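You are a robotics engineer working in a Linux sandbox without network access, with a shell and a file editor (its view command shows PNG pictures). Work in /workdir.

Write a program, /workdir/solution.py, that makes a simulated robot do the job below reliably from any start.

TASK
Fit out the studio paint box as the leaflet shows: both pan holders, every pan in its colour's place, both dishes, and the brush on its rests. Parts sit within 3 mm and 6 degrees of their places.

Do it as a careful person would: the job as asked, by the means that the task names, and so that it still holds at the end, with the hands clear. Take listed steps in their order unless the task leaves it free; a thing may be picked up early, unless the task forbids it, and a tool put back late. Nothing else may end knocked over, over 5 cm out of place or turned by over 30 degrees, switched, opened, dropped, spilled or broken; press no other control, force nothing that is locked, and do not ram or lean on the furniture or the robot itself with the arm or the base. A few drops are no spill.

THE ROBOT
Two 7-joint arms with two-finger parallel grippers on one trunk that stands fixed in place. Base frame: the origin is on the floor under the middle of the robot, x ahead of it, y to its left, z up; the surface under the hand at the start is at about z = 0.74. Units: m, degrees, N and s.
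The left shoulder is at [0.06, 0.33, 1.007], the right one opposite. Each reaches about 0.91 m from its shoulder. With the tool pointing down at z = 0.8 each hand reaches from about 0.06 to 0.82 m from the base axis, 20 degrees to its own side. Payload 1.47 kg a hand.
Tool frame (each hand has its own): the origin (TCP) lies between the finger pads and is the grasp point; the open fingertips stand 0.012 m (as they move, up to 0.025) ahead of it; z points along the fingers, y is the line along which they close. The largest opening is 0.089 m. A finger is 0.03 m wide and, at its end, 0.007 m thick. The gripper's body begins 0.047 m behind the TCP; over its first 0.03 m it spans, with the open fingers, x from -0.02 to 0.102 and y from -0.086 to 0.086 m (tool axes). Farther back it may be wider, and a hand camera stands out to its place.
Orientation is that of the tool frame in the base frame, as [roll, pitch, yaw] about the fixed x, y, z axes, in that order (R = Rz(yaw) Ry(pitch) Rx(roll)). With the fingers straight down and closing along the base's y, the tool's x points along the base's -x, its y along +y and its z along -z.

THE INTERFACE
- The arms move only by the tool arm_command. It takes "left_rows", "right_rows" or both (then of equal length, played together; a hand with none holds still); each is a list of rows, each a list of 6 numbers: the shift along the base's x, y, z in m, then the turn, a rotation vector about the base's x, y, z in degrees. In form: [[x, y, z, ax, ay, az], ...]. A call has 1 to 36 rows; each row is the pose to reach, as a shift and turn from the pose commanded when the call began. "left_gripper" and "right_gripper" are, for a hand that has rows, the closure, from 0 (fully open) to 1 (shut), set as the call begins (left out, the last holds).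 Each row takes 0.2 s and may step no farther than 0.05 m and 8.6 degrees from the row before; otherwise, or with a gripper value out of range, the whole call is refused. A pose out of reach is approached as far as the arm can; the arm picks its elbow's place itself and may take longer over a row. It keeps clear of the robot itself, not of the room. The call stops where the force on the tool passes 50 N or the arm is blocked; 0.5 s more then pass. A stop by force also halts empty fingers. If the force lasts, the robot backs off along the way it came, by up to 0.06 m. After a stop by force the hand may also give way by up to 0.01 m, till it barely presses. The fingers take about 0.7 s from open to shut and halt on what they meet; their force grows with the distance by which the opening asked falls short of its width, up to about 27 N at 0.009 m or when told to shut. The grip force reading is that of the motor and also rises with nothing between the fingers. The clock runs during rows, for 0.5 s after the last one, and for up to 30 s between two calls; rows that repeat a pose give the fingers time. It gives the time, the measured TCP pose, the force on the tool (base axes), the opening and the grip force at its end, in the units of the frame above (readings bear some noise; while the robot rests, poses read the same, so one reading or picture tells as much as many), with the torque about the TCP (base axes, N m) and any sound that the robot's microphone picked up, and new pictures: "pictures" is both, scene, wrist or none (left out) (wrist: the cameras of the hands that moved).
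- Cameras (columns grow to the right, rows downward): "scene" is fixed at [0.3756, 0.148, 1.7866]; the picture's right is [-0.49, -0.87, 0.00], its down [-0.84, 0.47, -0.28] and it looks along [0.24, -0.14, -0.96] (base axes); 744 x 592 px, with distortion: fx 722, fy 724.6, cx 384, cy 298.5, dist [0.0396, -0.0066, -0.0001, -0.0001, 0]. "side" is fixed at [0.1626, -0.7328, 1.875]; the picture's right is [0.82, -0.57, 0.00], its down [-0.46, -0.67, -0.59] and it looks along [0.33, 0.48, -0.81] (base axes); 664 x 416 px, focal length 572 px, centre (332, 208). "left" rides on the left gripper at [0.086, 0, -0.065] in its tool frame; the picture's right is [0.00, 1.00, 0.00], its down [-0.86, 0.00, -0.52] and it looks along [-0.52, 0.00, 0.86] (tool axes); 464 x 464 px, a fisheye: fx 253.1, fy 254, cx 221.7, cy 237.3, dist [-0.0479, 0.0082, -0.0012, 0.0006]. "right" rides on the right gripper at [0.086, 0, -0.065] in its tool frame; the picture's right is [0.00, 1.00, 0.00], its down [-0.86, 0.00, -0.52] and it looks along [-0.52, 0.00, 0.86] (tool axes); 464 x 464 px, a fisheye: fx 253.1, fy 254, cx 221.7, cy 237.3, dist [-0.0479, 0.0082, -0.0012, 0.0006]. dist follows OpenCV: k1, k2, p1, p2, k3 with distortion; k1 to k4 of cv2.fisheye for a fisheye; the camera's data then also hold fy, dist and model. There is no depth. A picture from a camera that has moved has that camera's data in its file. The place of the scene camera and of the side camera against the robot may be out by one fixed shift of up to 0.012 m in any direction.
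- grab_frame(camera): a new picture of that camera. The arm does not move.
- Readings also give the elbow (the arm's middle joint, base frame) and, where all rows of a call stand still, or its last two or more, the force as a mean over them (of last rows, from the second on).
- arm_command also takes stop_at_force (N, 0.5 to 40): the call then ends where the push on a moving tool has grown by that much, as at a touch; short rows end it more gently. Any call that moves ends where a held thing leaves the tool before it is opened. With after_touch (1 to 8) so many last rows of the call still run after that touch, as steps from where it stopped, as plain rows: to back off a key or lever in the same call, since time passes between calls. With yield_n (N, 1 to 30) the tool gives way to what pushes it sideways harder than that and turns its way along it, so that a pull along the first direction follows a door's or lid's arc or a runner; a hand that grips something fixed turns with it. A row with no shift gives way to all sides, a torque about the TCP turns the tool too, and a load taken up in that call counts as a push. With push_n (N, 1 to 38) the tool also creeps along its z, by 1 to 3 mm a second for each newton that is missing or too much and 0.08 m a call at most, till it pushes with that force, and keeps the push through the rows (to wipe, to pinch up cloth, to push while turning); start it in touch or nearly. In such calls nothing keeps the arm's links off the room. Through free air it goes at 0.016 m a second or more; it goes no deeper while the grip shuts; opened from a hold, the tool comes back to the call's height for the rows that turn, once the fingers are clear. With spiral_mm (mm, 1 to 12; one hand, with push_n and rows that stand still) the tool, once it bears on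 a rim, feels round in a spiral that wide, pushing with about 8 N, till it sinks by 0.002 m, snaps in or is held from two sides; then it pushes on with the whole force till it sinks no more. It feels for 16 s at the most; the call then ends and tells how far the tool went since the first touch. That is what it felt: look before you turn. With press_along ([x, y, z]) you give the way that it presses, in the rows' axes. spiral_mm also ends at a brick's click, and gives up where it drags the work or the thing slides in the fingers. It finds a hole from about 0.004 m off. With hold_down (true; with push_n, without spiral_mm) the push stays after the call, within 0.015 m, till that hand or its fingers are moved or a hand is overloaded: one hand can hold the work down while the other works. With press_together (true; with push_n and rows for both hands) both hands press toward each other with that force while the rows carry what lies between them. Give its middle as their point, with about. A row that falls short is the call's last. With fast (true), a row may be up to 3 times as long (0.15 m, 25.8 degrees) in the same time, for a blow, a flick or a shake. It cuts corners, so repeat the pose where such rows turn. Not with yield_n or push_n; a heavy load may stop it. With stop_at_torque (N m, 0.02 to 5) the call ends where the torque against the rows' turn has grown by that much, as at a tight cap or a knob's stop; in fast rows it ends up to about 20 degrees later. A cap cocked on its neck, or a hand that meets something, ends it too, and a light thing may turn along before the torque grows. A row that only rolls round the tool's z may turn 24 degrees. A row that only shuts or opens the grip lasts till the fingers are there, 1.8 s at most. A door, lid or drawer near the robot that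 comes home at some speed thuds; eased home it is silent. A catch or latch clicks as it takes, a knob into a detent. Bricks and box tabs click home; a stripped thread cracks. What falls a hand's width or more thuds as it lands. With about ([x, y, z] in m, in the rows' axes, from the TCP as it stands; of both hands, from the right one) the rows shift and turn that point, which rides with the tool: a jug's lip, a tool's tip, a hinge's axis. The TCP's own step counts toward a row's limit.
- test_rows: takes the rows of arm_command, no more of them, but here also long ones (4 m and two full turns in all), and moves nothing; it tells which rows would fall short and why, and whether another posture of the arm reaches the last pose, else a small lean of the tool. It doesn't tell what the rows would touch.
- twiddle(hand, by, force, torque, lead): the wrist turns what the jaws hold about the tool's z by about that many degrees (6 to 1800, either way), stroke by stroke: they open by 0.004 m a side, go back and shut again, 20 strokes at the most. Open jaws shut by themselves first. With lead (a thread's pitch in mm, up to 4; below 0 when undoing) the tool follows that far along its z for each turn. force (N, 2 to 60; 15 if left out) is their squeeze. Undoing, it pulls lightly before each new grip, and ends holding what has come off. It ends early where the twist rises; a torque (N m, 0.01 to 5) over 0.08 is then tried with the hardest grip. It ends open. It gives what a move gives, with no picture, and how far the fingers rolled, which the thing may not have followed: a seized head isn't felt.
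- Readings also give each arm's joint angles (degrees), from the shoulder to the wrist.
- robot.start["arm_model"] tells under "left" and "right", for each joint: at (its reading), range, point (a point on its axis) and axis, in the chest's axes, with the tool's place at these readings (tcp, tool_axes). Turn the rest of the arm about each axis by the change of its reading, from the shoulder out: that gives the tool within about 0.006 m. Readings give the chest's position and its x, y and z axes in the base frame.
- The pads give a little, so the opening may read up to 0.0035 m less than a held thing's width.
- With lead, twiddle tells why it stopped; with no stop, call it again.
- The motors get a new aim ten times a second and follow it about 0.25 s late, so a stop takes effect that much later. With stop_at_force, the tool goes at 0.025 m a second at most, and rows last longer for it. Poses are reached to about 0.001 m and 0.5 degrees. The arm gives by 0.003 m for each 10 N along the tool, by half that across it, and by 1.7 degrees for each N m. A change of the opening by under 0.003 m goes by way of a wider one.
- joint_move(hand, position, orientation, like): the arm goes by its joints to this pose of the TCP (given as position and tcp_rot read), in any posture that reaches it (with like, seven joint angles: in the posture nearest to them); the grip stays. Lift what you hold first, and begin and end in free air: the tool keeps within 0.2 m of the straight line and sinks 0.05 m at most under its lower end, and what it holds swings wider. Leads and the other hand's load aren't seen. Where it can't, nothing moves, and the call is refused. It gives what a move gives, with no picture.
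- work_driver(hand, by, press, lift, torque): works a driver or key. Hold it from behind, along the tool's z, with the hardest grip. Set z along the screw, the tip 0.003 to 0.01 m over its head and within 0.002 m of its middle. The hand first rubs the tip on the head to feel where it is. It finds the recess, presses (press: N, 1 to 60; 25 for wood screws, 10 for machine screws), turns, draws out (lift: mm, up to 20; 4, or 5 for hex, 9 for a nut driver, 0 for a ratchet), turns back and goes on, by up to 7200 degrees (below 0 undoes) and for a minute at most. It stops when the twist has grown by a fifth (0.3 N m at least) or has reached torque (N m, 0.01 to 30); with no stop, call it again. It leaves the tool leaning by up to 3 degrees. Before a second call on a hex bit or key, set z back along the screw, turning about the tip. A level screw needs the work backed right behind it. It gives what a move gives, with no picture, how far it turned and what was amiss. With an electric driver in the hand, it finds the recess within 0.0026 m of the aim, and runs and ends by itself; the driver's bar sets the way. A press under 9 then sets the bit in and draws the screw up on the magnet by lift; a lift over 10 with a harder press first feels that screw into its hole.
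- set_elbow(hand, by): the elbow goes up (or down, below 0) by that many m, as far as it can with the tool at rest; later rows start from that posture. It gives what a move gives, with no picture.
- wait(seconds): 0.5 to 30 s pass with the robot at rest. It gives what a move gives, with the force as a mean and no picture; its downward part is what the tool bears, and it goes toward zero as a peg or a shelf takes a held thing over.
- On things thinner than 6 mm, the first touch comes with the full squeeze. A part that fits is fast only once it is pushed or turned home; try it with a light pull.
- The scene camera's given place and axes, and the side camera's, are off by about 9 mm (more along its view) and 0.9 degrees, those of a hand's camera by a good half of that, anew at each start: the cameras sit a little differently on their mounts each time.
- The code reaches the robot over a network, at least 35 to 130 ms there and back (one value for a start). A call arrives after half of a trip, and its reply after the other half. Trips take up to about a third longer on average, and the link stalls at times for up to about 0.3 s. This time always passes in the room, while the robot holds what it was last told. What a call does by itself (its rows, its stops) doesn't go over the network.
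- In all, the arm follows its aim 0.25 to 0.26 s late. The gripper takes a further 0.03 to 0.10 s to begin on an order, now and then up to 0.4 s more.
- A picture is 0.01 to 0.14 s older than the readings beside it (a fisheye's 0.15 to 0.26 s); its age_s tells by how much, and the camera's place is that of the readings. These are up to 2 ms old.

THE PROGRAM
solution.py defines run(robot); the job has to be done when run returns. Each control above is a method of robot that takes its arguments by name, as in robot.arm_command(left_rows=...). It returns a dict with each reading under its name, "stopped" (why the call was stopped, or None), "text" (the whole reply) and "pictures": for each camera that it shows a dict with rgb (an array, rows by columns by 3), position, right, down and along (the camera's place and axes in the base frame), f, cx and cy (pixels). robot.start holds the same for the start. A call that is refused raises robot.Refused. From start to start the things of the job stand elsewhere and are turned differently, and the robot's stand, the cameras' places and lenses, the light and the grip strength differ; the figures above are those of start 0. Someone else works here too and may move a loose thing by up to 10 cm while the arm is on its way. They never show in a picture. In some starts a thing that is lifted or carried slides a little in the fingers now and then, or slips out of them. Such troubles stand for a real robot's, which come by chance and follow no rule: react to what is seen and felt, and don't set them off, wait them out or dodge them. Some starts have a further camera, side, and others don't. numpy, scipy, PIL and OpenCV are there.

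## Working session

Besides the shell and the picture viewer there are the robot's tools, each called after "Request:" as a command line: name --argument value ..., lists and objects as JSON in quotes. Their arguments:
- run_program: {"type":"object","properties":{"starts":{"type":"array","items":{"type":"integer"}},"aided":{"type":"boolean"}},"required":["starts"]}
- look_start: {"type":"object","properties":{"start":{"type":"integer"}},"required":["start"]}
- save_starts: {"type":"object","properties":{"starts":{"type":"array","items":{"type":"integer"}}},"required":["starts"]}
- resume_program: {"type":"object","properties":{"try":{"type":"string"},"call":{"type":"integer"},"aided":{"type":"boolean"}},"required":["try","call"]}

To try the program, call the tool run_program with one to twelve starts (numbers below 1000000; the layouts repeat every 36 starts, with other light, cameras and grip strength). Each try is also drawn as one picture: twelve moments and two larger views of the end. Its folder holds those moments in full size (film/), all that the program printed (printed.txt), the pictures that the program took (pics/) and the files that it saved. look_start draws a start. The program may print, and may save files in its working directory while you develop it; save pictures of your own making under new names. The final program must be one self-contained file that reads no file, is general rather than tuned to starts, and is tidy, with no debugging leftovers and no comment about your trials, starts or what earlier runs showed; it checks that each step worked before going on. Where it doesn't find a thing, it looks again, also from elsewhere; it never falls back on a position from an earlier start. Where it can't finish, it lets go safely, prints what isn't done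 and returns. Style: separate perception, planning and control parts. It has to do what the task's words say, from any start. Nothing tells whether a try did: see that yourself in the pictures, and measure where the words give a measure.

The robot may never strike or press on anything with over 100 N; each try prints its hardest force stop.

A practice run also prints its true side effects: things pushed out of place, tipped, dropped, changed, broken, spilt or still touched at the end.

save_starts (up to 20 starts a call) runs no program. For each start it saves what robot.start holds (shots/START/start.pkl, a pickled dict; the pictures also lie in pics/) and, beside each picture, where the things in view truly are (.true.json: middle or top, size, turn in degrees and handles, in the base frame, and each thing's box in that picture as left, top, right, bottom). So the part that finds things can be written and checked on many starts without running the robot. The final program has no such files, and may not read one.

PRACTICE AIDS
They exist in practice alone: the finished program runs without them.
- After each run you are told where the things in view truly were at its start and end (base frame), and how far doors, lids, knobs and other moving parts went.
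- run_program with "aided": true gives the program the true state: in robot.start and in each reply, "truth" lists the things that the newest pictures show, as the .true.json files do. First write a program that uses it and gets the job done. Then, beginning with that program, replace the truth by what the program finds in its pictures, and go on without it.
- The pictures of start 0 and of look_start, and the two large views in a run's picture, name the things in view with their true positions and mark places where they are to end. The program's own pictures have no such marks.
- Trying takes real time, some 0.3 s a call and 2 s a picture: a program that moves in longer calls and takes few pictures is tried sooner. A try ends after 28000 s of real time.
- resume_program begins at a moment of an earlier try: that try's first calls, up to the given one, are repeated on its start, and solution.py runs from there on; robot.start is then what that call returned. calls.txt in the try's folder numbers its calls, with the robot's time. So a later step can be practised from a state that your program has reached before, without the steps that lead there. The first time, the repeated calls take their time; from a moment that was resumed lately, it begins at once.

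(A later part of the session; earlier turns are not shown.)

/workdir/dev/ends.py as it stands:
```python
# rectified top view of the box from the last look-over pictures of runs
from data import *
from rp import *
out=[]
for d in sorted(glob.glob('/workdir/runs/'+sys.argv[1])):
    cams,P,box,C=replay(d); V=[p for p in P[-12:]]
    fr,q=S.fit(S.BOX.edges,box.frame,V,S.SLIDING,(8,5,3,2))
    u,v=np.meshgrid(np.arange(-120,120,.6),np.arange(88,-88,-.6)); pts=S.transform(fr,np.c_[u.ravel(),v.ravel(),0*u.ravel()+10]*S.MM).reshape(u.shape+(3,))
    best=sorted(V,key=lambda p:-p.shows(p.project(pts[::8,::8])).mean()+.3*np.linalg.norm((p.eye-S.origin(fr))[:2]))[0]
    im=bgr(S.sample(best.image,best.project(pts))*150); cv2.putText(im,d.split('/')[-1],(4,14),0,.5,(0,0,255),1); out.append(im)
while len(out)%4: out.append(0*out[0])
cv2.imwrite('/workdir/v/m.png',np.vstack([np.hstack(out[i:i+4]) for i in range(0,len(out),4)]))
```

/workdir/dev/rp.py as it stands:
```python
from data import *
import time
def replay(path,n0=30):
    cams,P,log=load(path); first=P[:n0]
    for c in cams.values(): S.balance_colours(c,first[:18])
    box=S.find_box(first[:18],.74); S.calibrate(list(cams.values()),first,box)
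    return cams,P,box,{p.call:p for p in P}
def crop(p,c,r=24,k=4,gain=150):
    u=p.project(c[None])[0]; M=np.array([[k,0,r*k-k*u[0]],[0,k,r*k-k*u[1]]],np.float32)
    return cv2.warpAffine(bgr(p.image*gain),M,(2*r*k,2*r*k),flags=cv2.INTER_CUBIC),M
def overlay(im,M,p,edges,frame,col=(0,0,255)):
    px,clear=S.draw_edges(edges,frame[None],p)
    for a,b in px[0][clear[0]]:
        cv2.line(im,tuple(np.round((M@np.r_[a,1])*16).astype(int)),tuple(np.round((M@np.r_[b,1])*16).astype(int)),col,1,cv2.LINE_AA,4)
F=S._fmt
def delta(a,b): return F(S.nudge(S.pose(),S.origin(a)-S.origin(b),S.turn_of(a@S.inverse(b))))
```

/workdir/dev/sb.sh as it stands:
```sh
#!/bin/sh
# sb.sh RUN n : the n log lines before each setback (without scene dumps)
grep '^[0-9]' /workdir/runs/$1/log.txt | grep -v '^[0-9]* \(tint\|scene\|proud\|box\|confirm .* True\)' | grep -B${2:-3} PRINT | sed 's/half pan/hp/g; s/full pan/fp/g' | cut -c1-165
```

Request:
run_program --starts '[9,19,1,3,7,11,17,23,28,31]' --aided true

```text
start 9: the program ran to its end; ended at 1532 s after 538 calls; force stops 0; side effects: none; picture: runs/021_start9/film.png
truly, at the start (base frame, m): studio paint box middle [0.505, -0.059, 0.755], turned 167.0 degrees; full pan holder middle [0.678, 0.212, 0.77], turned -90.0 degrees; yellow full pan middle [0.388, 0.234, 0.745], turned -47.0 degrees; red full pan middle [0.836, 0.225, 0.745], turned 121.0 degrees; pink full pan middle [0.521, 0.129, 0.752], turned 91.0 degrees; purple full pan middle [0.642, 0.389, 0.745], turned 161.0 degrees; blue full pan middle [0.475, 0.31, 0.745], turned 110.0 degrees; green full pan middle [0.735, -0.075, 0.745], turned -1.0 degrees; half pan holder middle [0.743, 0.212, 0.77], turned -91.0 degrees; cream half pan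 middle [0.727, -0.155, 0.745], turned 61.0 degrees; gold half pan middle [0.64, -0.438, 0.745], turned 92.0 degrees; brown half pan middle [0.668, -0.002, 0.745], turned -25.0 degrees; green half pan middle [0.601, -0.254, 0.754], turned 162.0 degrees; teal half pan middle [0.726, -0.441, 0.749], turned 166.0 degrees; blue half pan middle [0.421, -0.357, 0.745], turned -106.0 degrees; grey half pan middle [0.765, -0.389, 0.745], turned 9.0 degrees
truly, at the end (base frame, m): studio paint box middle [0.504, -0.059, 0.755], turned 167.0 degrees; full pan holder middle [0.491, -0.113, 0.765], turned -13.0 degrees; yellow full pan middle [0.568, -0.132, 0.763], turned -14.0 degrees; orange full pan middle [0.542, -0.126, 0.763], turned 167.0 degrees; red full pan middle [0.517, -0.119, 0.763], turned -13.0 degrees; pink full pan middle [0.491, -0.113, 0.763], turned -14.0 degrees; purple full pan middle [0.465, -0.108, 0.763], turned 167.0 degrees; blue full pan middle [0.439, -0.102, 0.763], turned 166.0 degrees; green full pan middle [0.414, -0.095, 0.763], turned -13.0 degrees; half pan holder middle [0.502, -0.064, 0.765], turned -13.0 degrees; cream half pan middle [0.581, -0.083, 0.763], turned -13.0 degrees; gold half pan middle [0.559, -0.077, 0.763], turned -13.0 degrees; brown half pan middle [0.536, -0.072, 0.763], turned -13.0 degrees; green half pan middle [0.514, -0.066, 0.763], turned 167.0 degrees; teal half pan middle [0.491, -0.061, 0.763], turned 167.0 degrees; blue half pan middle [0.469, -0.056, 0.763], turned -13.0 degrees
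Setback: the full pan is not where it was seen.
Setback: dropped on purpose.
Setback: dropped on purpose.
Setback: dropped on purpose.
Setback: dropped on purpose.
Setback: dropped on purpose.
The paint box is fitted out.
calls 539 real 1483s cpu 252s

start 19: the program ran to its end; ended at 1295 s after 453 calls; force stops 0; side effects: none; picture: runs/021_start19/film.png
truly, at the start (base frame, m): studio paint box middle [0.554, 0.105, 0.755], turned -91.0 degrees; full pan holder middle [0.678, 0.362, 0.77], turned -90.0 degrees; yellow full pan middle [0.801, 0.431, 0.745], turned -115.0 degrees; orange full pan middle [0.442, 0.559, 0.745], turned -57.0 degrees; red full pan middle [0.458, 0.314, 0.745], turned -95.0 degrees; pink full pan middle [0.645, 0.322, 0.754], turned 88.0 degrees; purple full pan middle [0.741, 0.477, 0.754], turned -61.0 degrees; blue full pan middle [0.492, 0.262, 0.745], turned 1.0 degrees; green full pan middle [0.738, 0.199, 0.745], turned -146.0 degrees; half pan holder middle [0.74, 0.362, 0.77], turned -90.0 degrees; cream half pan middle [0.669, -0.145, 0.754], turned 121.0 degrees; gold half pan middle [0.745, -0.069, 0.754], turned -130.0 degrees; brown half pan middle [0.772, -0.233, 0.745], turned -18.0 degrees; green half pan middle [0.391, -0.124, 0.745], turned 136.0 degrees; teal half pan middle [0.6, -0.208, 0.754], turned 98.0 degrees; blue half pan middle [0.698, -0.064, 0.754], turned -116.0 degrees
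truly, at the end (base frame, m): studio paint box middle [0.553, 0.105, 0.755], turned -91.0 degrees; full pan holder middle [0.61, 0.105, 0.765], turned -91.0 degrees; yellow full pan middle [0.611, 0.184, 0.763], turned 89.0 degrees; orange full pan middle [0.61, 0.158, 0.763], turned 89.0 degrees; red full pan middle [0.61, 0.131, 0.763], turned -90.0 degrees; pink full pan middle [0.61, 0.104, 0.763], turned -91.0 degrees; purple full pan middle [0.61, 0.078, 0.763], turned -91.0 degrees; blue full pan middle [0.609, 0.051, 0.763], turned -91.0 degrees; green full pan middle [0.609, 0.025, 0.763], turned 89.0 degrees; half pan holder middle [0.558, 0.106, 0.765], turned -91.0 degrees; cream half pan middle [0.559, 0.187, 0.763], turned -91.0 degrees; gold half pan middle [0.559, 0.163, 0.763], turned -91.0 degrees; brown half pan middle [0.558, 0.14, 0.763], turned 89.0 degrees; green half pan middle [0.559, 0.117, 0.763], turned 89.0 degrees; teal half pan middle [0.558, 0.094, 0.763], turned -90.0 degrees; blue half pan middle [0.558, 0.071, 0.763], turned -91.0 degrees
Setback: dropped on purpose.
Setback: dropped on purpose.
Setback: dropped on purpose.
The paint box is fitted out.
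calls 454 real 1237s cpu 146s

start 1: the program ran to its end; ended at 1661 s after 597 calls; force stops 0; side effects: none; picture: runs/021_start1/film.png
truly, at the start (base frame, m): studio paint box middle [0.462, 0.038, 0.755], turned 177.0 degrees; full pan holder middle [0.678, 0.312, 0.77], turned -90.0 degrees; yellow full pan middle [0.751, 0.086, 0.745], turned -17.0 degrees; orange full pan middle [0.612, 0.467, 0.745], turned 121.0 degrees; red full pan middle [0.388, 0.179, 0.745], turned -118.0 degrees; pink full pan middle [0.672, 0.172, 0.745], turned 33.0 degrees; purple full pan middle [0.745, 0.166, 0.745], turned 70.0 degrees; blue full pan middle [0.452, 0.478, 0.745], turned -152.0 degrees; green full pan middle [0.675, 0.06, 0.745], turned -69.0 degrees; half pan holder middle [0.74, 0.312, 0.77], turned -90.0 degrees; cream half pan middle [0.53, -0.229, 0.754], turned -57.0 degrees; gold half pan middle [0.676, -0.145, 0.754], turned 91.0 degrees; brown half pan middle [0.639, -0.32, 0.754], turned 155.0 degrees; green half pan middle [0.479, -0.14, 0.745], turned 11.0 degrees; teal half pan middle [0.687, -0.256, 0.754], turned 142.0 degrees; blue half pan middle [0.709, -0.315, 0.754], turned -44.0 degrees
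truly, at the end (base frame, m): studio paint box middle [0.462, 0.037, 0.755], turned 177.0 degrees; full pan holder middle [0.46, -0.02, 0.765], turned -3.0 degrees; yellow full pan middle [0.539, -0.024, 0.763], turned -3.0 degrees; orange full pan middle [0.513, -0.022, 0.763], turned 177.0 degrees; red full pan middle [0.486, -0.021, 0.763], turned -3.0 degrees; pink full pan middle [0.46, -0.02, 0.763], turned -3.0 degrees; purple full pan middle [0.434, -0.019, 0.763], turned -3.0 degrees; blue full pan middle [0.407, -0.018, 0.763], turned 178.0 degrees; green full pan middle [0.381, -0.016, 0.763], turned -3.0 degrees; half pan holder middle [0.461, 0.032, 0.765], turned -3.0 degrees; cream half pan middle [0.543, 0.028, 0.763], turned -3.0 degrees; gold half pan middle [0.519, 0.029, 0.763], turned 177.0 degrees; brown half pan middle [0.496, 0.03, 0.763], turned 177.0 degrees; green half pan middle [0.473, 0.031, 0.763], turned -3.0 degrees; teal half pan middle [0.45, 0.032, 0.763], turned 178.0 degrees; blue half pan middle [0.427, 0.034, 0.763], turned -3.0 degrees
Setback: dropped on purpose.
Setback: dropped on purpose.
Setback: dropped on purpose.
Setback: no way was found to fill brush.
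Setback: no way was found to fill brush.
Setback: no way was found to fill brush.
Not done: brush.
calls 598 real 1575s cpu 199s

start 3: the program ran to its end; ended at 1515 s after 520 calls; force stops 0; side effects: none; picture: runs/021_start3/film.png
truly, at the start (base frame, m): studio paint box middle [0.57, 0.0, 0.755], turned -90.0 degrees; full pan holder middle [0.678, 0.262, 0.77], turned -90.0 degrees; yellow full pan middle [0.624, 0.368, 0.754], turned -23.0 degrees; orange full pan middle [0.61, 0.132, 0.749], turned 95.0 degrees; red full pan middle [0.398, 0.198, 0.745], turned 177.0 degrees; pink full pan middle [0.345, 0.362, 0.745], turned -9.0 degrees; purple full pan middle [0.719, 0.105, 0.745], turned 91.0 degrees; blue full pan middle [0.397, 0.273, 0.745], turned 32.0 degrees; green full pan middle [0.64, 0.319, 0.754], turned -167.0 degrees; half pan holder middle [0.74, 0.262, 0.77], turned -90.0 degrees; cream half pan middle [0.692, -0.04, 0.745], turned -148.0 degrees; gold half pan middle [0.44, -0.167, 0.745], turned -87.0 degrees; brown half pan middle [0.745, -0.025, 0.745], turned 115.0 degrees; green half pan middle [0.835, -0.309, 0.745], turned -114.0 degrees; teal half pan middle [0.735, -0.17, 0.754], turned 158.0 degrees; blue half pan middle [0.499, -0.369, 0.745], turned 73.0 degrees
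truly, at the end (base frame, m): studio paint box middle [0.57, 0.0, 0.755], turned -90.0 degrees; full pan holder middle [0.626, 0.001, 0.765], turned -90.0 degrees; yellow full pan middle [0.626, 0.08, 0.763], turned -91.0 degrees; orange full pan middle [0.627, 0.053, 0.763], turned 90.0 degrees; red full pan middle [0.627, 0.027, 0.763], turned 90.0 degrees; pink full pan middle [0.627, 0.001, 0.763], turned -90.0 degrees; purple full pan middle [0.627, -0.026, 0.763], turned 90.0 degrees; blue full pan middle [0.626, -0.052, 0.763], turned -90.0 degrees; green full pan middle [0.626, -0.078, 0.763], turned 90.0 degrees; half pan holder middle [0.575, 0.001, 0.765], turned -90.0 degrees; cream half pan middle [0.575, 0.082, 0.763], turned -90.0 degrees; gold half pan middle [0.574, 0.058, 0.763], turned -90.0 degrees; brown half pan middle [0.575, 0.035, 0.763], turned -90.0 degrees; green half pan middle [0.575, 0.012, 0.763], turned -90.0 degrees; teal half pan middle [0.574, -0.011, 0.763], turned -91.0 degrees; blue half pan middle [0.575, -0.034, 0.763], turned -90.0 degrees
Setback: the full pan is not where it was seen.
Setback: dropped on purpose.
Setback: the left hand stopped short (stopped in row 13 (left hand): the held thing left the tool; the commanded pose is now the measured one).
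Setback: dropped on purpose.
Setback: dropped on purpose.
Setback: dropped on purpose.
The paint box is fitted out.
calls 521 real 1468s cpu 243s

start 7: the program ran to its end; ended at 1606 s after 535 calls; force stops 0; side effects: none; picture: runs/021_start7/film.png
truly, at the start (base frame, m): studio paint box middle [0.606, 0.053, 0.755], turned -177.0 degrees; full pan holder middle [0.728, 0.312, 0.77], turned -90.0 degrees; yellow full pan middle [0.596, 0.284, 0.754], turned 60.0 degrees; orange full pan middle [0.69, 0.396, 0.754], turned -95.0 degrees; red full pan middle [0.682, 0.495, 0.745], turned -176.0 degrees; pink full pan middle [0.443, 0.303, 0.745], turned -97.0 degrees; purple full pan middle [0.729, 0.438, 0.75], turned 45.0 degrees; blue full pan middle [0.722, 0.181, 0.745], turned 93.0 degrees; green full pan middle [0.542, 0.486, 0.745], turned -169.0 degrees; half pan holder middle [0.79, 0.312, 0.77], turned -90.0 degrees; cream half pan middle [0.537, -0.164, 0.745], turned 60.0 degrees; gold half pan middle [0.796, -0.312, 0.754], turned 90.0 degrees; brown half pan middle [0.698, -0.078, 0.745], turned -101.0 degrees; green half pan middle [0.6, -0.223, 0.754], turned -111.0 degrees; teal half pan middle [0.611, -0.323, 0.754], turned 45.0 degrees; blue half pan middle [0.671, -0.197, 0.754], turned -176.0 degrees
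truly, at the end (base frame, m): studio paint box middle [0.606, 0.054, 0.755], turned -177.0 degrees; full pan holder middle [0.609, -0.003, 0.765], turned 3.0 degrees; yellow full pan middle [0.689, 0.002, 0.763], turned 3.0 degrees; orange full pan middle [0.662, 0.0, 0.763], turned 3.0 degrees; red full pan middle [0.636, -0.001, 0.763], turned -177.0 degrees; pink full pan middle [0.61, -0.003, 0.763], turned 3.0 degrees; purple full pan middle [0.583, -0.004, 0.763], turned 3.0 degrees; blue full pan middle [0.557, -0.006, 0.763], turned 3.0 degrees; green full pan middle [0.53, -0.007, 0.763], turned -177.0 degrees; half pan holder middle [0.606, 0.048, 0.765], turned -177.0 degrees; cream half pan middle [0.687, 0.053, 0.763], turned -176.0 degrees; gold half pan middle [0.664, 0.051, 0.763], turned -177.0 degrees; brown half pan middle [0.641, 0.05, 0.763], turned 3.0 degrees; green half pan middle [0.618, 0.049, 0.763], turned -177.0 degrees; teal half pan middle [0.595, 0.048, 0.763], turned 3.0 degrees; blue half pan middle [0.572, 0.046, 0.763], turned 3.0 degrees
Setback: dropped on purpose.
Setback: dropped on purpose.
Setback: the half pan is not where it was seen.
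Setback: dropped on purpose.
Setback: dropped on purpose.
The paint box is fitted out.
calls 536 real 1679s cpu 340s

start 11: the program ran to its end; ended at 1437 s after 511 calls; force stops 0; side effects: none; picture: runs/021_start11/film.png
truly, at the start (base frame, m): studio paint box middle [0.615, -0.064, 0.755], turned -91.0 degrees; full pan holder middle [0.728, 0.212, 0.77], turned -90.0 degrees; yellow full pan middle [0.431, 0.107, 0.745], turned 7.0 degrees; orange full pan middle [0.873, 0.237, 0.745], turned -140.0 degrees; red full pan middle [0.654, 0.387, 0.745], turned -159.0 degrees; pink full pan middle [0.475, 0.341, 0.745], turned 116.0 degrees; purple full pan middle [0.466, 0.173, 0.745], turned -61.0 degrees; blue full pan middle [0.733, 0.082, 0.749], turned 139.0 degrees; green full pan middle [0.65, 0.093, 0.752], turned 6.0 degrees; half pan holder middle [0.79, 0.212, 0.77], turned -90.0 degrees; cream half pan middle [0.714, -0.296, 0.754], turned -120.0 degrees; gold half pan middle [0.627, -0.306, 0.754], turned -128.0 degrees; brown half pan middle [0.667, -0.281, 0.754], turned -55.0 degrees; green half pan middle [0.773, -0.413, 0.754], turned 146.0 degrees; teal half pan middle [0.794, -0.163, 0.745], turned 93.0 degrees; blue half pan middle [0.754, -0.127, 0.745], turned 65.0 degrees
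truly, at the end (base frame, m): studio paint box middle [0.615, -0.064, 0.755], turned -91.0 degrees; full pan holder middle [0.672, -0.065, 0.765], turned -91.0 degrees; yellow full pan middle [0.673, 0.015, 0.763], turned -91.0 degrees; orange full pan middle [0.673, -0.012, 0.763], turned -92.0 degrees; red full pan middle [0.672, -0.039, 0.763], turned 89.0 degrees; pink full pan middle [0.672, -0.065, 0.763], turned -91.0 degrees; purple full pan middle [0.671, -0.091, 0.763], turned -92.0 degrees; blue full pan middle [0.671, -0.117, 0.763], turned 89.0 degrees; green full pan middle [0.67, -0.144, 0.763], turned 89.0 degrees; half pan holder middle [0.62, -0.064, 0.765], turned 89.0 degrees; cream half pan middle [0.622, 0.017, 0.763], turned -91.0 degrees; gold half pan middle [0.622, -0.006, 0.763], turned -91.0 degrees; brown half pan middle [0.621, -0.03, 0.763], turned 89.0 degrees; green half pan middle [0.621, -0.052, 0.763], turned -92.0 degrees; teal half pan middle [0.62, -0.075, 0.763], turned 89.0 degrees; blue half pan middle [0.62, -0.099, 0.763], turned 89.0 degrees
Setback: the full pan holder is not where it was seen.
Setback: dropped on purpose.
Setback: dropped on purpose.
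Setback: dropped on purpose.
Setback: dropped on purpose.
The paint box is fitted out.
calls 512 real 1385s cpu 196s

start 17: the program ran to its end; ended at 1922 s after 622 calls; force stops 0; side effects: none; picture: runs/021_start17/film.png
truly, at the start (base frame, m): studio paint box middle [0.521, 0.034, 0.755], turned 17.0 degrees; full pan holder middle [0.678, 0.312, 0.77], turned -90.0 degrees; yellow full pan middle [0.673, 0.177, 0.745], turned 79.0 degrees; orange full pan middle [0.602, 0.348, 0.754], turned -68.0 degrees; red full pan middle [0.583, 0.508, 0.745], turned -144.0 degrees; pink full pan middle [0.52, 0.421, 0.752], turned -123.0 degrees; purple full pan middle [0.7, 0.013, 0.745], turned -30.0 degrees; blue full pan middle [0.739, 0.09, 0.745], turned 91.0 degrees; green full pan middle [0.739, 0.136, 0.745], turned -2.0 degrees; half pan holder middle [0.74, 0.312, 0.77], turned -90.0 degrees; cream half pan middle [0.761, -0.267, 0.751], turned -130.0 degrees; gold half pan middle [0.742, -0.05, 0.745], turned 164.0 degrees; brown half pan middle [0.686, 0.061, 0.745], turned -176.0 degrees; green half pan middle [0.54, -0.181, 0.754], turned -66.0 degrees; teal half pan middle [0.606, -0.382, 0.745], turned -58.0 degrees; blue half pan middle [0.646, -0.325, 0.754], turned 85.0 degrees
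truly, at the end (base frame, m): studio paint box middle [0.521, 0.034, 0.755], turned 17.0 degrees; full pan holder middle [0.505, 0.088, 0.765], turned 17.0 degrees; yellow full pan middle [0.429, 0.065, 0.763], turned 16.0 degrees; orange full pan middle [0.454, 0.072, 0.763], turned -163.0 degrees; red full pan middle [0.48, 0.08, 0.763], turned -164.0 degrees; pink full pan middle [0.505, 0.088, 0.763], turned -163.0 degrees; purple full pan middle [0.53, 0.095, 0.763], turned 16.0 degrees; blue full pan middle [0.555, 0.103, 0.763], turned 17.0 degrees; green full pan middle [0.581, 0.111, 0.763], turned 17.0 degrees; half pan holder middle [0.52, 0.039, 0.765], turned 17.0 degrees; cream half pan middle [0.442, 0.016, 0.763], turned 16.0 degrees; gold half pan middle [0.464, 0.023, 0.763], turned -164.0 degrees; brown half pan middle [0.486, 0.029, 0.763], turned -163.0 degrees; green half pan middle [0.508, 0.036, 0.763], turned 16.0 degrees; teal half pan middle [0.531, 0.043, 0.763], turned 17.0 degrees; blue half pan middle [0.553, 0.049, 0.763], turned -163.0 degrees
Setback: dropped on purpose.
Setback: dropped on purpose.
Setback: the full pan is not where it was seen.
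Setback: the left hand stopped short (stopped in row 8 (left hand): the held thing left the tool; the commanded pose is now the measured one).
Setback: dropped on purpose.
Setback: the half pan is not where it was seen.
The paint box is fitted out.
calls 623 real 1981s cpu 478s

start 23: the program ran to its end; ended at 1444 s after 513 calls; force stops 0; side effects: none; picture: runs/021_start23/film.png
truly, at the start (base frame, m): studio paint box middle [0.435, -0.063, 0.755], turned -173.0 degrees; full pan holder middle [0.681, 0.176, 0.77], turned -87.0 degrees; yellow full pan middle [0.728, 0.023, 0.745], turned 173.0 degrees; orange full pan middle [0.534, 0.222, 0.754], turned -45.0 degrees; red full pan middle [0.701, -0.208, 0.745], turned -47.0 degrees; pink full pan middle [0.43, 0.109, 0.745], turned 49.0 degrees; purple full pan middle [0.64, 0.114, 0.754], turned 28.0 degrees; blue full pan middle [0.694, 0.31, 0.745], turned -70.0 degrees; green full pan middle [0.416, 0.278, 0.745], turned -83.0 degrees; half pan holder middle [0.743, 0.179, 0.77], turned -87.0 degrees; cream half pan middle [0.377, -0.306, 0.745], turned 76.0 degrees; gold half pan middle [0.744, -0.139, 0.745], turned -96.0 degrees; brown half pan middle [0.416, -0.273, 0.745], turned 131.0 degrees; green half pan middle [0.505, -0.492, 0.745], turned -34.0 degrees; teal half pan middle [0.682, -0.346, 0.754], turned -75.0 degrees; blue half pan middle [0.667, -0.072, 0.745], turned -82.0 degrees
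truly, at the end (base frame, m): studio paint box middle [0.436, -0.064, 0.755], turned -173.0 degrees; full pan holder middle [0.443, -0.12, 0.765], turned 7.0 degrees; yellow full pan middle [0.522, -0.11, 0.763], turned -173.0 degrees; orange full pan middle [0.496, -0.113, 0.763], turned 7.0 degrees; red full pan middle [0.47, -0.116, 0.763], turned 7.0 degrees; pink full pan middle [0.443, -0.12, 0.763], turned 8.0 degrees; purple full pan middle [0.417, -0.123, 0.763], turned 7.0 degrees; blue full pan middle [0.39, -0.127, 0.763], turned 7.0 degrees; green full pan middle [0.365, -0.13, 0.763], turned -173.0 degrees; half pan holder middle [0.437, -0.069, 0.765], turned 7.0 degrees; cream half pan middle [0.517, -0.059, 0.763], turned -173.0 degrees; gold half pan middle [0.494, -0.062, 0.763], turned 7.0 degrees; brown half pan middle [0.471, -0.064, 0.763], turned -173.0 degrees; green half pan middle [0.448, -0.067, 0.763], turned -173.0 degrees; teal half pan middle [0.426, -0.07, 0.763], turned 7.0 degrees; blue half pan middle [0.403, -0.073, 0.763], turned 7.0 degrees
Setback: the left hand stopped short (stopped in row 14 (left hand): the held thing left the tool; the commanded pose is now the measured one).
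Setback: the left hand stopped short (stopped in row 10 (left hand): the held thing left the tool; the commanded pose is now the measured one).
Setback: the fingers do not hold the full pan as they should.
Setback: dropped on purpose.
Setback: dropped on purpose.
Setback: dropped on purpose.
The paint box is fitted out.
calls 514 real 1366s cpu 190s

start 28: the program ran to its end; ended at 1346 s after 473 calls; force stops 0; side effects: none; picture: runs/021_start28/film.png
truly, at the start (base frame, m): studio paint box middle [0.53, -0.034, 0.755], turned 7.0 degrees; full pan holder middle [0.678, 0.262, 0.77], turned -90.0 degrees; yellow full pan middle [0.703, 0.114, 0.745], turned -75.0 degrees; orange full pan middle [0.655, 0.392, 0.745], turned 86.0 degrees; red full pan middle [0.842, 0.267, 0.745], turned -109.0 degrees; pink full pan middle [0.549, 0.281, 0.754], turned 91.0 degrees; purple full pan middle [0.598, 0.166, 0.754], turned 163.0 degrees; blue full pan middle [0.548, 0.435, 0.745], turned -16.0 degrees; green full pan middle [0.615, 0.323, 0.754], turned 74.0 degrees; half pan holder middle [0.74, 0.262, 0.77], turned -90.0 degrees; cream half pan middle [0.584, -0.212, 0.754], turned 137.0 degrees; gold half pan middle [0.699, 0.02, 0.745], turned 86.0 degrees; brown half pan middle [0.434, -0.232, 0.745], turned -23.0 degrees; green half pan middle [0.741, -0.179, 0.754], turned -165.0 degrees; teal half pan middle [0.807, -0.321, 0.745], turned -178.0 degrees; blue half pan middle [0.538, -0.209, 0.754], turned 1.0 degrees
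truly, at the end (base frame, m): studio paint box middle [0.531, -0.034, 0.755], turned 7.0 degrees; full pan holder middle [0.524, 0.021, 0.765], turned 7.0 degrees; yellow full pan middle [0.445, 0.012, 0.763], turned 7.0 degrees; orange full pan middle [0.472, 0.014, 0.763], turned 7.0 degrees; red full pan middle [0.498, 0.018, 0.763], turned -173.0 degrees; pink full pan middle [0.524, 0.021, 0.763], turned -173.0 degrees; purple full pan middle [0.551, 0.024, 0.763], turned -173.0 degrees; blue full pan middle [0.577, 0.028, 0.763], turned 7.0 degrees; green full pan middle [0.603, 0.03, 0.763], turned -172.0 degrees; half pan holder middle [0.531, -0.029, 0.765], turned 7.0 degrees; cream half pan middle [0.451, -0.04, 0.763], turned -173.0 degrees; gold half pan middle [0.473, -0.037, 0.763], turned 7.0 degrees; brown half pan middle [0.497, -0.034, 0.763], turned 7.0 degrees; green half pan middle [0.519, -0.031, 0.763], turned -173.0 degrees; teal half pan middle [0.542, -0.028, 0.763], turned -173.0 degrees; blue half pan middle [0.565, -0.026, 0.763], turned 7.0 degrees
Setback: dropped on purpose.
Setback: the fingers do not hold the full pan as they should.
Setback: dropped on purpose.
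Setback: dropped on purpose.
Setback: the half pan is not where it was seen.
Setback: dropped on purpose.
The paint box is fitted out.
calls 474 real 1397s cpu 213s

start 31: the program ran to its end; ended at 1179 s after 422 calls; force stops 0; side effects: none; picture: runs/021_start31/film.png
truly, at the start (base frame, m): studio paint box middle [0.564, -0.001, 0.755], turned -94.0 degrees; full pan holder middle [0.678, 0.262, 0.77], turned -90.0 degrees; yellow full pan middle [0.733, -0.056, 0.745], turned -126.0 degrees; orange full pan middle [0.442, 0.359, 0.745], turned -141.0 degrees; red full pan middle [0.373, 0.133, 0.745], turned -101.0 degrees; pink full pan middle [0.622, 0.285, 0.754], turned 39.0 degrees; purple full pan middle [0.696, 0.041, 0.745], turned -148.0 degrees; blue full pan middle [0.463, 0.208, 0.745], turned -70.0 degrees; green full pan middle [0.563, 0.339, 0.754], turned 66.0 degrees; half pan holder middle [0.74, 0.262, 0.77], turned -90.0 degrees; cream half pan middle [0.338, -0.159, 0.745], turned 127.0 degrees; gold half pan middle [0.494, -0.381, 0.745], turned -174.0 degrees; brown half pan middle [0.715, -0.397, 0.745], turned -7.0 degrees; green half pan middle [0.564, -0.148, 0.754], turned 93.0 degrees; teal half pan middle [0.451, -0.149, 0.745], turned 98.0 degrees; blue half pan middle [0.594, -0.405, 0.745], turned -6.0 degrees
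truly, at the end (base frame, m): studio paint box middle [0.563, -0.001, 0.755], turned -94.0 degrees; full pan holder middle [0.619, -0.005, 0.765], turned -94.0 degrees; yellow full pan middle [0.626, 0.074, 0.763], turned -94.0 degrees; orange full pan middle [0.623, 0.048, 0.763], turned 85.0 degrees; red full pan middle [0.621, 0.021, 0.763], turned -95.0 degrees; pink full pan middle [0.619, -0.005, 0.763], turned -95.0 degrees; purple full pan middle [0.618, -0.031, 0.763], turned 86.0 degrees; blue full pan middle [0.616, -0.058, 0.763], turned -95.0 degrees; green full pan middle [0.614, -0.084, 0.763], turned -94.0 degrees; half pan holder middle [0.569, -0.002, 0.765], turned -94.0 degrees; cream half pan middle [0.575, 0.079, 0.763], turned 85.0 degrees; gold half pan middle [0.573, 0.056, 0.763], turned -94.0 degrees; brown half pan middle [0.572, 0.032, 0.763], turned -95.0 degrees; green half pan middle [0.569, 0.01, 0.763], turned 85.0 degrees; teal half pan middle [0.568, -0.013, 0.763], turned -95.0 degrees; blue half pan middle [0.566, -0.037, 0.763], turned -94.0 degrees
Setback: dropped on purpose.
Setback: dropped on purpose.
Setback: dropped on purpose.
Setback: dropped on purpose.
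The paint box is fitted out.
calls 423 real 1190s cpu 155s
```

```bash
cd /workdir; grep '^[0-9]' runs/021_start1/log.txt | awk '$1>=330' | grep -v '^[0-9]* \(tint\|paint\|scene\|proud\|box\|confirm .* True\|insert\|track\|held\)' | sed 's/half pan/hp/g; s/full pan/fp/g'| cut -c1-170 | tail -30; tail -32 runs/021_start1/log.txt | grep '^  ' | cut -c1-120; cd dev; python ends.py '021_*' 2>&1 | tail -3
```

```text
338 confirm fp 7 False 5 [-0.6 3.4 0.0|0.0 0.0 0.3] 0.53
338 confirm hp 7 False 5 [-3.4 -3.0 0.0|0.0 0.0 -3.1] -0.17
338 confirm hp 8 False 5 [-1.7 3.7 0.0|0.0 0.0 6.4] -0.08
342 again <dish 386.2,19.8,776.5 y-10 l20 q0.67> <dish 385.8,19.9,777.1 y-2 l22 q0.82>
342 carry right <dish 385.8,19.9,777.1 y-2 l22 q0.82> -> aside[370.0 -120.0 751.4|-0.0 -0.0 -92.6] w54/68 lean12 cost0.35 tip[-0.  0. -1.]
354 again <dish 370.0,-120.0,751.0 y-93 l0 q0.82> <dish 369.4,-119.9,750.7 y-7 l0 q0.70>
388 again <dish 369.4,-119.9,749.8 y-2 l0 q0.60> <dish 369.3,-119.8,750.2 y-11 l0 q0.80>
388 carry right <dish 369.3,-119.8,750.2 y-11 l0 q0.80> -> dish 2 w54/68 lean0 cost0.24 tip[-0.  0. -1.]
401 again <brush 731.8,-211.9,760.5 y-90 l0 q0.86> <brush 731.6,-211.5,760.1 y-90 l0 q0.86>
401 carry right <brush 731.6,-211.5,760.1 y-90 l0 q0.86> -> brush w10/24 lean0 cost0.26 tip[ 0.  0. -4.]
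404 SABOTAGE brush 0.75
407 PRINT Setback: dropped on purpose.
432 again <brush 527.4,6.5,764.4 y172 l0 q0.80> <brush 527.1,6.4,763.7 y173 l0 q0.77>
432 PRINT Setback: no way was found to fill brush.
482 again <brush 527.1,6.2,763.5 y173 l0 q0.85> <brush 527.2,6.4,763.6 y172 l0 q0.78>
482 PRINT Setback: no way was found to fill brush.
532 again <brush 527.6,6.2,763.8 y172 l0 q0.84> <brush 527.2,6.2,763.1 y172 l0 q0.79>
532 PRINT Setback: no way was found to fill brush.
597 PRINT Not done: brush.
```

View /workdir/v/m.png

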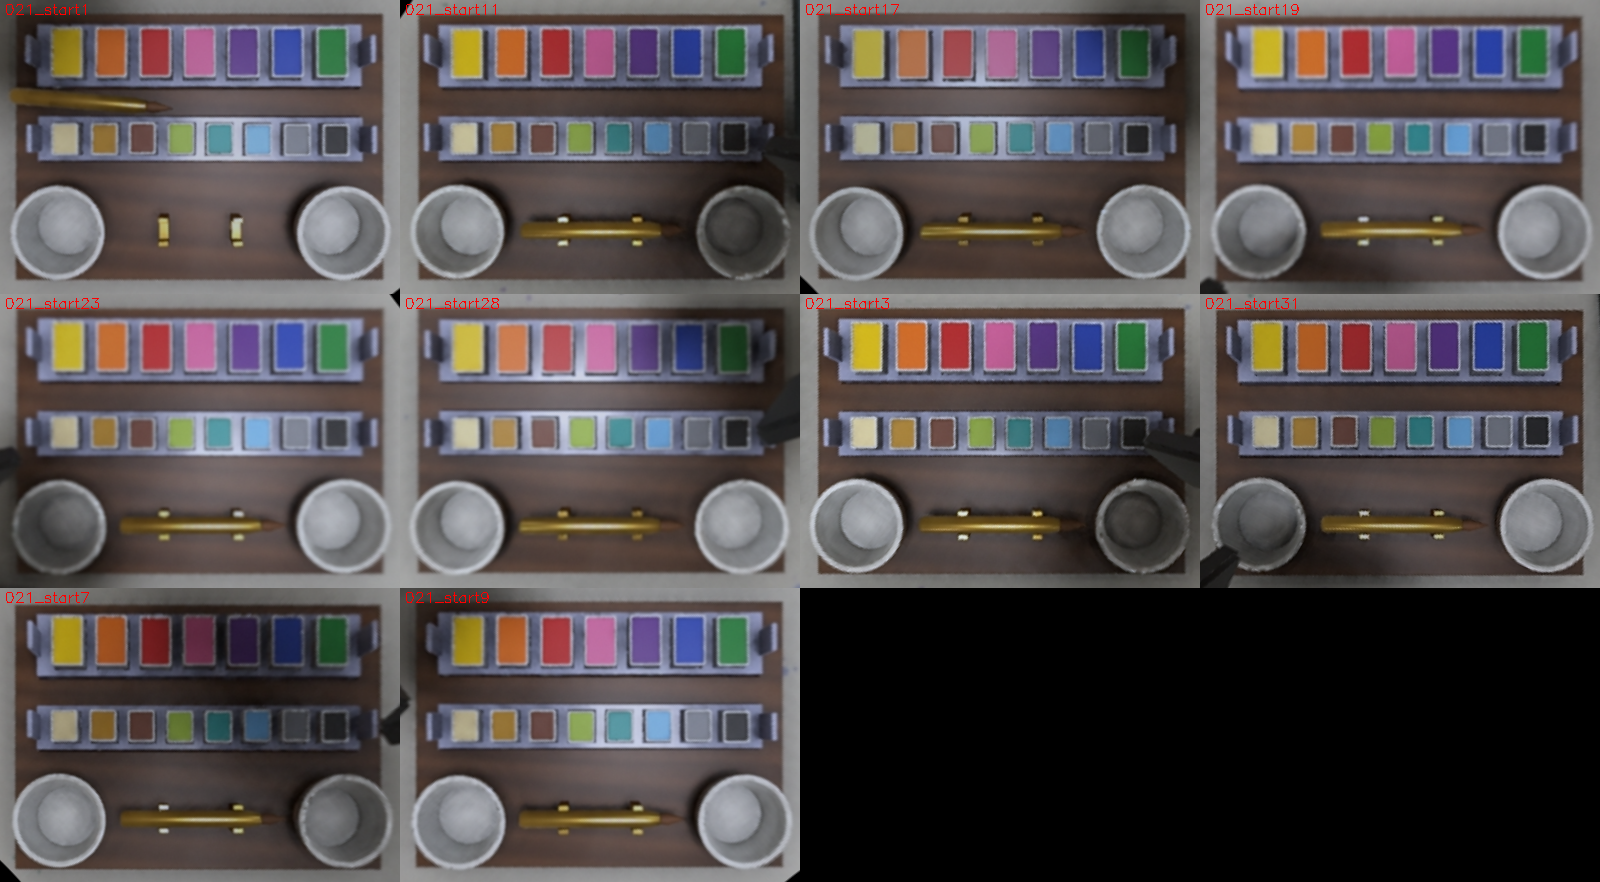

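```bash
cd /workdir; for s in 17 23 28 7 3; do echo == $s; sh dev/sb.sh 021_start$s 3 | grep -v "paint" | awk '/SABOTAGE/{skip=1} {buf=buf $0 "\n"} /PRINT/{ if ($0 !~ /on purpose|fitted out/) printf "%s", buf; buf=""}' | grep -v '^--' | cut -c1-150; done
```

```text
== 17
189 again <fp 521.1,421.1,751.3 y57 l28 q0.67> <fp 520.4,421.1,751.8 y57 l30 q0.68>
189 carry left <fp 520.4,421.1,751.8 y57 l30 q0.68> -> aside[340.0 0.0 748.8|-14.9 -2.2 16.4] w19/33 lean18 cost0.84 tip[ 9.  -0.  -1.5]
190 track fp [3.8 1.1 0.0|-0.0 -0.0 9.0] -0.01
190 PRINT Setback: the fp is not where it was seen.
220 carry left <fp 700.3,13.3,743.9 y150 l0 q0.95> -> fp 5 w30/44 lean6 cost0.25 tip[-3.   0.   1.5]
221 track fp [-0.8 0.4 0.0|0.0 0.0 0.3] 0.98
223 held [0.1 0.0 -0.6|0.0 0.0 -0.0] 30.00
224 PRINT Setback: the left hand stopped short (stopped in row 8 (left hand): the held thing left the tool; the commanded pose is now the measured one
380 again <hp 761.2,-266.8,751.6 y53 l40 q0.36> <hp 760.4,-266.5,751.7 y50 l40 q0.50>
380 carry right <hp 760.4,-266.5,751.7 y50 l40 q0.50> -> aside[340.0 0.0 748.4|-27.8 20.7 103.8] w19/33 lean32 cost2.58 tip[-9.  0. -0.]
381 track hp [-0.6 -0.1 0.0|-0.0 -0.0 -1.8] 0.29
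381 PRINT Setback: the hp is not where it was seen.
463 track hp holder [0.3 0.2 0.0|0.0 0.0 -0.0] 0.77
467 again <hp 761.1,-267.3,751.4 y52 l42 q0.29> <hp 760.6,-266.5,751.9 y51 l41 q0.46>
467 PRINT Setback: no way was found to fill hp 1.
== 23
38 track fp holder [-0.1 0.5 0.0|0.0 0.0 0.1] 0.79
40 held [0.1 -0.0 -0.9|-0.0 -0.1 -0.0] 37.90
40 SABOTAGE fp holder 0.95
41 PRINT Setback: the left hand stopped short (stopped in row 14 (left hand): the held thing left the tool; the commanded pose is now the measured one
83 carry left <hp holder 742.6,178.9,761.8 y93 l0 q0.72> -> hp holder w27/41 lean0 cost0.28 tip[-0.  0.  0.]
84 track hp holder [-0.2 0.6 0.0|0.0 0.0 0.1] 0.90
86 held [-0.2 0.0 0.5|0.0 -0.2 -0.0] 26.90
87 PRINT Setback: the left hand stopped short (stopped in row 10 (left hand): the held thing left the tool; the commanded pose is now the measured one
194 carry left <fp 640.8,115.2,752.7 y27 l0 q0.76> -> fp 5 w30/44 lean0 cost0.35 tip[ 3. -0.  0.]
196 track fp [-1.6 -1.1 0.0|0.0 0.0 0.3] 0.73
198 held [-0.3 0.0 0.1|0.0 -0.0 0.0] 0.00
198 PRINT Setback: the fingers do not hold the fp as they should.
== 28
128 carry left <fp 703.6,114.2,744.4 y105 l0 q0.79> -> fp 1 w30/44 lean0 cost0.10 tip[0. 0. 0.]
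130 track fp [-1.2 0.6 0.0|0.0 0.0 -0.2] 0.83
132 held [-0.5 0.0 0.3|0.0 -0.0 0.0] 0.20
132 PRINT Setback: the fingers do not hold the fp as they should.
336 again <hp 516.5,-268.2,748.4 y85 l43 q0.57> <hp 516.6,-268.3,749.6 y84 l38 q0.60>
336 carry right <hp 516.6,-268.3,749.6 y84 l38 q0.60> -> aside[340.0 0.0 747.9|-1.4 22.6 -171.5] w16/30 lean2 cost0.76 tip[ 0. -0.  0.]
337 track hp [0.4 -0.1 0.0|0.0 -0.0 -0.3] 0.16
337 PRINT Setback: the hp is not where it was seen.
== 7
285 again <hp 579.6,25.6,764.7 y-180 l166 q0.68> <hp 579.6,24.4,763.0 y-178 l180 q0.87>
285 carry left <hp 579.6,24.4,763.0 y-178 l180 q0.87> -> aside[400.0 0.0 754.9|102.0 2.9 2.3] w16/30 lean48 cost4.11 tip[12.  -0.  -1.5]
288 track hp [0.3 -4.6 0.0|0.0 -0.0 -0.9] -0.22
288 PRINT Setback: the hp is not where it was seen.
== 3
95 again <fp 610.3,132.1,748.4 y-88 l90 q0.83> <fp 610.0,131.8,748.4 y-88 l90 q0.83>
95 carry left <fp 610.0,131.8,748.4 y-88 l90 q0.83> -> aside[400.0 0.0 751.0|23.4 -23.6 87.5] w30/44 lean30 cost2.87 tip[9.  0.  1.5]
96 track fp [-0.6 -0.0 0.0|-0.0 0.0 -1.8] 0.17
96 PRINT Setback: the fp is not where it was seen.
189 carry left <fp 345.5,362.6,743.9 y170 l0 q0.58> -> fp 4 w30/44 lean6 cost0.25 tip[-3.   0.   1.5]
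190 track fp [-0.8 -0.3 0.0|0.0 0.0 2.2] 0.90
192 held [-0.3 -0.0 -1.0|-0.0 -0.0 -0.0] 29.70
193 PRINT Setback: the left hand stopped short (stopped in row 13 (left hand): the held thing left the tool; the commanded pose is now the measured on
```

```bash
cd /workdir; f(){ grep '^[0-9]' runs/$1/log.txt | awk -v a=$2 -v b=$3 '$1>=a && $1<=b' | grep -v '^[0-9]* \(tint\|paint\|scene\|proud\|box\|confirm .* True\|insert\|track .*holder\|held\)' | sed 's/half pan/hp/g; s/full pan/fp/g'| cut -c1-160; }; f 021_start23 198 225; echo; f 021_start28 132 160; echo; f 021_start17 378 560 | grep -v "hp [2-8] w"
```

```text
198 PRINT Setback: the fingers do not hold the fp as they should.
220 carry left <fp 694.5,196.0,752.7 y36 l0 q0.72> -> fp 5 w30/44 lean0 cost0.35 tip[ 3. -0.  0.]
222 track fp [-1.1 -1.8 0.0|0.0 0.0 0.3] 0.79

132 PRINT Setback: the fingers do not hold the fp as they should.
154 carry left <fp 607.9,100.0,744.4 y105 l0 q0.81> -> fp 1 w30/44 lean0 cost0.10 tip[0. 0. 0.]
156 track fp [-0.4 0.1 0.0|0.0 0.0 -0.5] 0.85

380 again <hp 761.2,-266.8,751.6 y53 l40 q0.36> <hp 760.4,-266.5,751.7 y50 l40 q0.50>
380 carry right <hp 760.4,-266.5,751.7 y50 l40 q0.50> -> aside[340.0 0.0 748.4|-27.8 20.7 103.8] w19/33 lean32 cost2.58 tip[-9.  0. -0.]
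381 track hp [-0.6 -0.1 0.0|-0.0 -0.0 -1.8] 0.29
381 PRINT Setback: the hp is not where it was seen.
405 again <hp 606.3,-383.1,743.9 y124 l0 q0.53> <hp 606.3,-382.0,743.9 y122 l0 q0.85>
405 carry right <hp 606.3,-382.0,743.9 y122 l0 q0.85> -> aside[340.0 0.0 745.1|-0.0 -0.0 -163.3] w16/22 lean0 cost1.16 tip[-12.   -0.   -1.5]
406 track hp [-1.0 0.1 0.0|0.0 0.0 1.2] 0.67
418 again <hp 340.1,-0.4,743.9 y-163 l0 q0.85> <hp 339.7,0.7,743.9 y19 l0 q0.87>
418 carry left <hp 339.7,0.7,743.9 y19 l0 q0.87> -> aside[340.0 0.0 745.1|0.0 0.0 16.7] w19/33 lean0 cost0.10 tip[-0. -0.  0.]
420 track hp [-0.0 -0.3 0.0|0.0 0.0 -2.5] 0.94
430 again <hp 340.7,-0.0,743.7 y17 l0 q0.87> <hp 341.2,0.2,743.9 y17 l0 q0.88>
432 track hp [0.6 0.1 0.0|0.0 0.0 -0.1] 0.90
442 again <hp 614.6,34.1,766.4 y-14 l90 q0.44> <hp 616.2,37.2,767.0 y166 l68 q0.83>
442 carry left <hp 616.2,37.2,767.0 y166 l68 q0.83> -> aside[340.0 0.0 749.2|6.1 -42.4 -158.4] w16/30 lean20 cost1.57 tip[-6.   0.  -1.5]
443 track hp [0.1 0.0 0.0|-0.0 -0.0 -3.1] 1.00
455 again <hp 340.4,-0.1,748.3 y-163 l30 q0.83> <hp 340.9,-2.0,743.9 y17 l0 q0.99>
456 track hp [-0.5 -0.2 0.0|0.0 0.0 0.8] 0.91
467 again <hp 761.1,-267.3,751.4 y52 l42 q0.29> <hp 760.6,-266.5,751.9 y51 l41 q0.46>
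467 PRINT Setback: no way was found to fill hp 1.
519 again <hp 760.8,-266.8,752.4 y51 l42 q0.41> <hp 760.8,-266.3,751.8 y51 l39 q0.49>
519 carry right <hp 760.8,-266.3,751.8 y51 l39 q0.49> -> aside[340.0 0.0 748.4|-27.8 20.7 103.9] w19/33 lean33 cost2.60 tip[-9.  0. -0.]
520 track hp [-2.7 0.5 0.0|-0.0 -0.0 -2.7] 0.30
532 again <hp 340.4,-0.3,748.3 y106 l30 q0.49> <hp 341.2,-2.9,743.9 y107 l0 q0.87>
532 carry left <hp 341.2,-2.9,743.9 y107 l0 q0.87> -> hp 1 w19/33 lean0 cost0.55 tip[3. 0. 0.]
534 track hp [0.1 1.0 0.0|0.0 0.0 0.4] 0.83
546 again <dish 441.6,-182.0,749.7 y-8 l0 q0.62> <dish 441.5,-181.7,750.0 y-11 l0 q0.67>
546 carry right <dish 441.5,-181.7,750.0 y-11 l0 q0.67> -> dish 1 w54/68 lean0 cost0.11 tip[-0. -0. -1.]
547 track dish [-0.0 0.5 0.0|0.0 0.0 -0.3] 0.70
550 track box [-0.5 0.1 0.0|0.0 0.0 0.3] 0.63
554 track box [-0.3 0.4 0.0|0.0 0.0 0.1] 0.47
558 again <dish 663.0,-251.7,759.2 y-6 l0 q0.75> <dish 663.0,-251.8,759.2 y6 l0 q0.79>
558 carry right <dish 663.0,-251.8,759.2 y6 l0 q0.79> -> dish 2 w54/68 lean0 cost0.11 tip[-0. -0. -1.]
559 track dish [-0.1 0.4 0.0|0.0 0.0 -0.7] 0.70
```

```bash
cd /workdir; (timeout 560 python dev/snap.py 021_start17 v/src_021 > /tmp/s1.txt 2>&1 &) ; timeout 560 python dev/snap.py 021_start1 v/src_021 > /tmp/s2.txt 2>&1; tail -1 /tmp/s1.txt /tmp/s2.txt | cut -c1-150; sed -n 60,113p src/12_shapes.py; sed -n 133,164p src/12_shapes.py; cat src/10_hand.py
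```

```text
def rectangle(length, width, x=0.0, y=0.0):
    return np.array([[-1, -1], [1, -1], [1, 1], [-1, 1]]) * [length / 2, width / 2] + [x, y]


def circle(radius, x=0.0, y=0.0, count=20):
    angles = np.arange(count) * 2 * np.pi / count
    return np.c_[np.cos(angles), np.sin(angles)] * radius * (1 + 3.3 / count ** 2) + [x, y]


@dataclass(eq=False)
class Shape:
    """What is known of a kind of thing.

    `size` is that of its main body, centred on its origin. It looks the same after a turn by `period`.
    """
    name: str
    size: np.ndarray
    edges: Edges
    solids: Solids
    period: float = 180.0

    def __post_init__(self):
        self.size = np.array(self.size) * MM


@functools.cache
def pan_outlines(shape):
    """The corners of a pan's faces toward +x, +y and +z, and of the paint in the last."""
    half, outlines = shape.size / 2, []
    for axis, inset in ((0, 0), (1, 0), (2, 0), (2, PAN_RIM)):
        others = [(axis + 1) % 3, (axis + 2) % 3]
        outlines.append(np.full((4, 3), half[axis], np.float32))
        outlines[-1][:, others] = rectangle(*2 * (half[others] - inset))
    return np.array(outlines)


def pan_shape(name, width, length):
    paint = Edges.outline(rectangle(width - 2 * PAN_RIM / MM, length - 2 * PAN_RIM / MM), 5.05, sign=-1)
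    return Shape(name, (width, length, 10), paint,
                 Solids.spanning((-width / 2, width / 2, -length / 2, length / 2, -5, 5)))


def pocket_places(count):
    return (np.arange(count) - (count - 1) / 2) * 186 / count


def holder_shape(name, pan, count):
    pocket, width = pan.size[:2] / MM + 1.6, pan.size[1] / MM + 8
    edges = Edges.join(Edges.outline(rectangle(200, width), 4, sign=1),
                       *[Edges.outline(rectangle(*pocket, x), 4, sign=1, hole=True) for x in pocket_places(count)])
    solids = Solids.spanning((-100, 100, -width / 2, width / 2, -4, 4),
                             (-100, -97, -8, 8, 4, 18), (97, 100, -8, 8, 4, 18))
    return Shape(name, (200, width, 8), edges.split(25 * MM), solids)

def rest_solids(y=0.0, z=0.0):
    """The two forks that bear the brush, standing at this height."""
    forks = [(x - 3, x + 3, y0, y1, z, z + height) for x in (-22, 22)
             for y0, y1, height in ((y - 8.5, y + 8.5, 6), (y - 8.5, y - 5.5, 12), (y + 5.5, y + 8.5, 12))]
    return Solids.spanning(*forks)


def box_shape():
    """The origin is the middle of the top face."""
    hollows = [rectangle(202, 40, 0, 56), rectangle(202, 29, 0, 5), circle(23, -83, -50), circle(23, 83, -50)]
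    edges = Edges.join(Edges.outline(rectangle(232, 168), 0),
                       *[Edges.outline(h, 0, sign=1, hole=True) for h in hollows])
    solids = Solids.join([Solids.spanning((-116, 116, -84, 84, -18, 0)), rest_solids(-50)])
    return Shape("box", (232, 168, 18), edges.split(16 * MM), solids)


def leaflet_shape():
    """The origin is the middle of the lower edge; the board leans away along y."""
    edges = Edges.join(*[Edges.outline(rectangle(x1 - x0, y1 - y0, (x0 + x1) / 2, (y0 + y1) / 2), 0, sign=-1)
                         for x0, x1, y0, y1 in LEAFLET_PANELS])
    solids = Solids.join([Solids.spanning((-211, 211, 6, 306, -8, 0)).at(LEAFLET_SLOPE),
                          Solids.spanning((-211, 211, 5, 175, 0, 5), (-2000, 2000, 175, 200, 0, 1000))])
    return Shape("leaflet", (420, 297, 0), edges.split(20 * MM).at(LEAFLET_SLOPE), solids)


HOLLOW = 4 * MM
PAN_RIM = 1.3 * MM
LEAFLET_SLOPE = spin(0, 60)
LEAFLET_PANELS = ((57, 194.3, 21.3, 120.3), (-94, 43, 33.7, 120.3))
LEAFLET_PLAN_MIDDLE, LEAFLET_PLAN_SCALE = np.array([125.7, 70.8]), 0.592
LEAFLET_SHADE = 0.78

# ----------------------------------------------------------------------------------------------
# Known shapes: the hand
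# ----------------------------------------------------------------------------------------------

OPENINGS = np.array([0, 17.9, 30.5, 44.5, 62, 89]) * MM
CLOSURES = np.array([1, 0.8, 0.65, 0.5, 0.3, 0])
TIP_REACHES = np.array([24.4, 25.5, 25.0, 23.6, 20.6, 12.5]) * MM
PAD_HALF_WIDTH = 15 * MM

HAND_BODY = Solids.spanning((-25, 25, -55, 55, -90, -47), (-38, 38, -55, 55, -140, -90),
                            (-58, -32, -17, 17, -125, -78), (-48, 48, -48, 48, -270, -140))
HAND_CAMERA = Solids.spanning((72, 110, -17, 17, -100, -61), (20, 80, -25, 25, -105, -68))


def closure_for(opening):
    return float(np.interp(opening, OPENINGS, CLOSURES))


def tip_reach(opening):
    """How far the fingertips stand ahead of the TCP."""
    return np.interp(opening, OPENINGS, TIP_REACHES)


def finger_solids(opening, widest=None):
    """Both fingers in the tool frame; with `widest`, the room they sweep in opening to that."""
    widest = opening if widest is None else widest
    inner, outer = opening / MM / 2, widest / MM / 2
    tip = max(tip_reach(opening), tip_reach(widest)) / MM
    finger = [(-15, 15, inner, outer + 7, tip - 40, tip), (-8, 8, inner, outer + 13.5, tip - 40, tip - 7),
              (-13, 13, inner, outer + 30, tip - 53, tip - 38),
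              (-13, 13, inner, min(outer + 52, 86), tip - 75, tip - 50)]
    return Solids.spanning(*finger, *[(x0, x1, -y1, -y0, z0, z1) for x0, x1, y0, y1, z0, z1 in finger])


def hand_solids(opening, widest=None):
    return Solids.join([finger_solids(opening, widest), HAND_BODY, HAND_CAMERA])

tail: option used in invalid context -- 1
```

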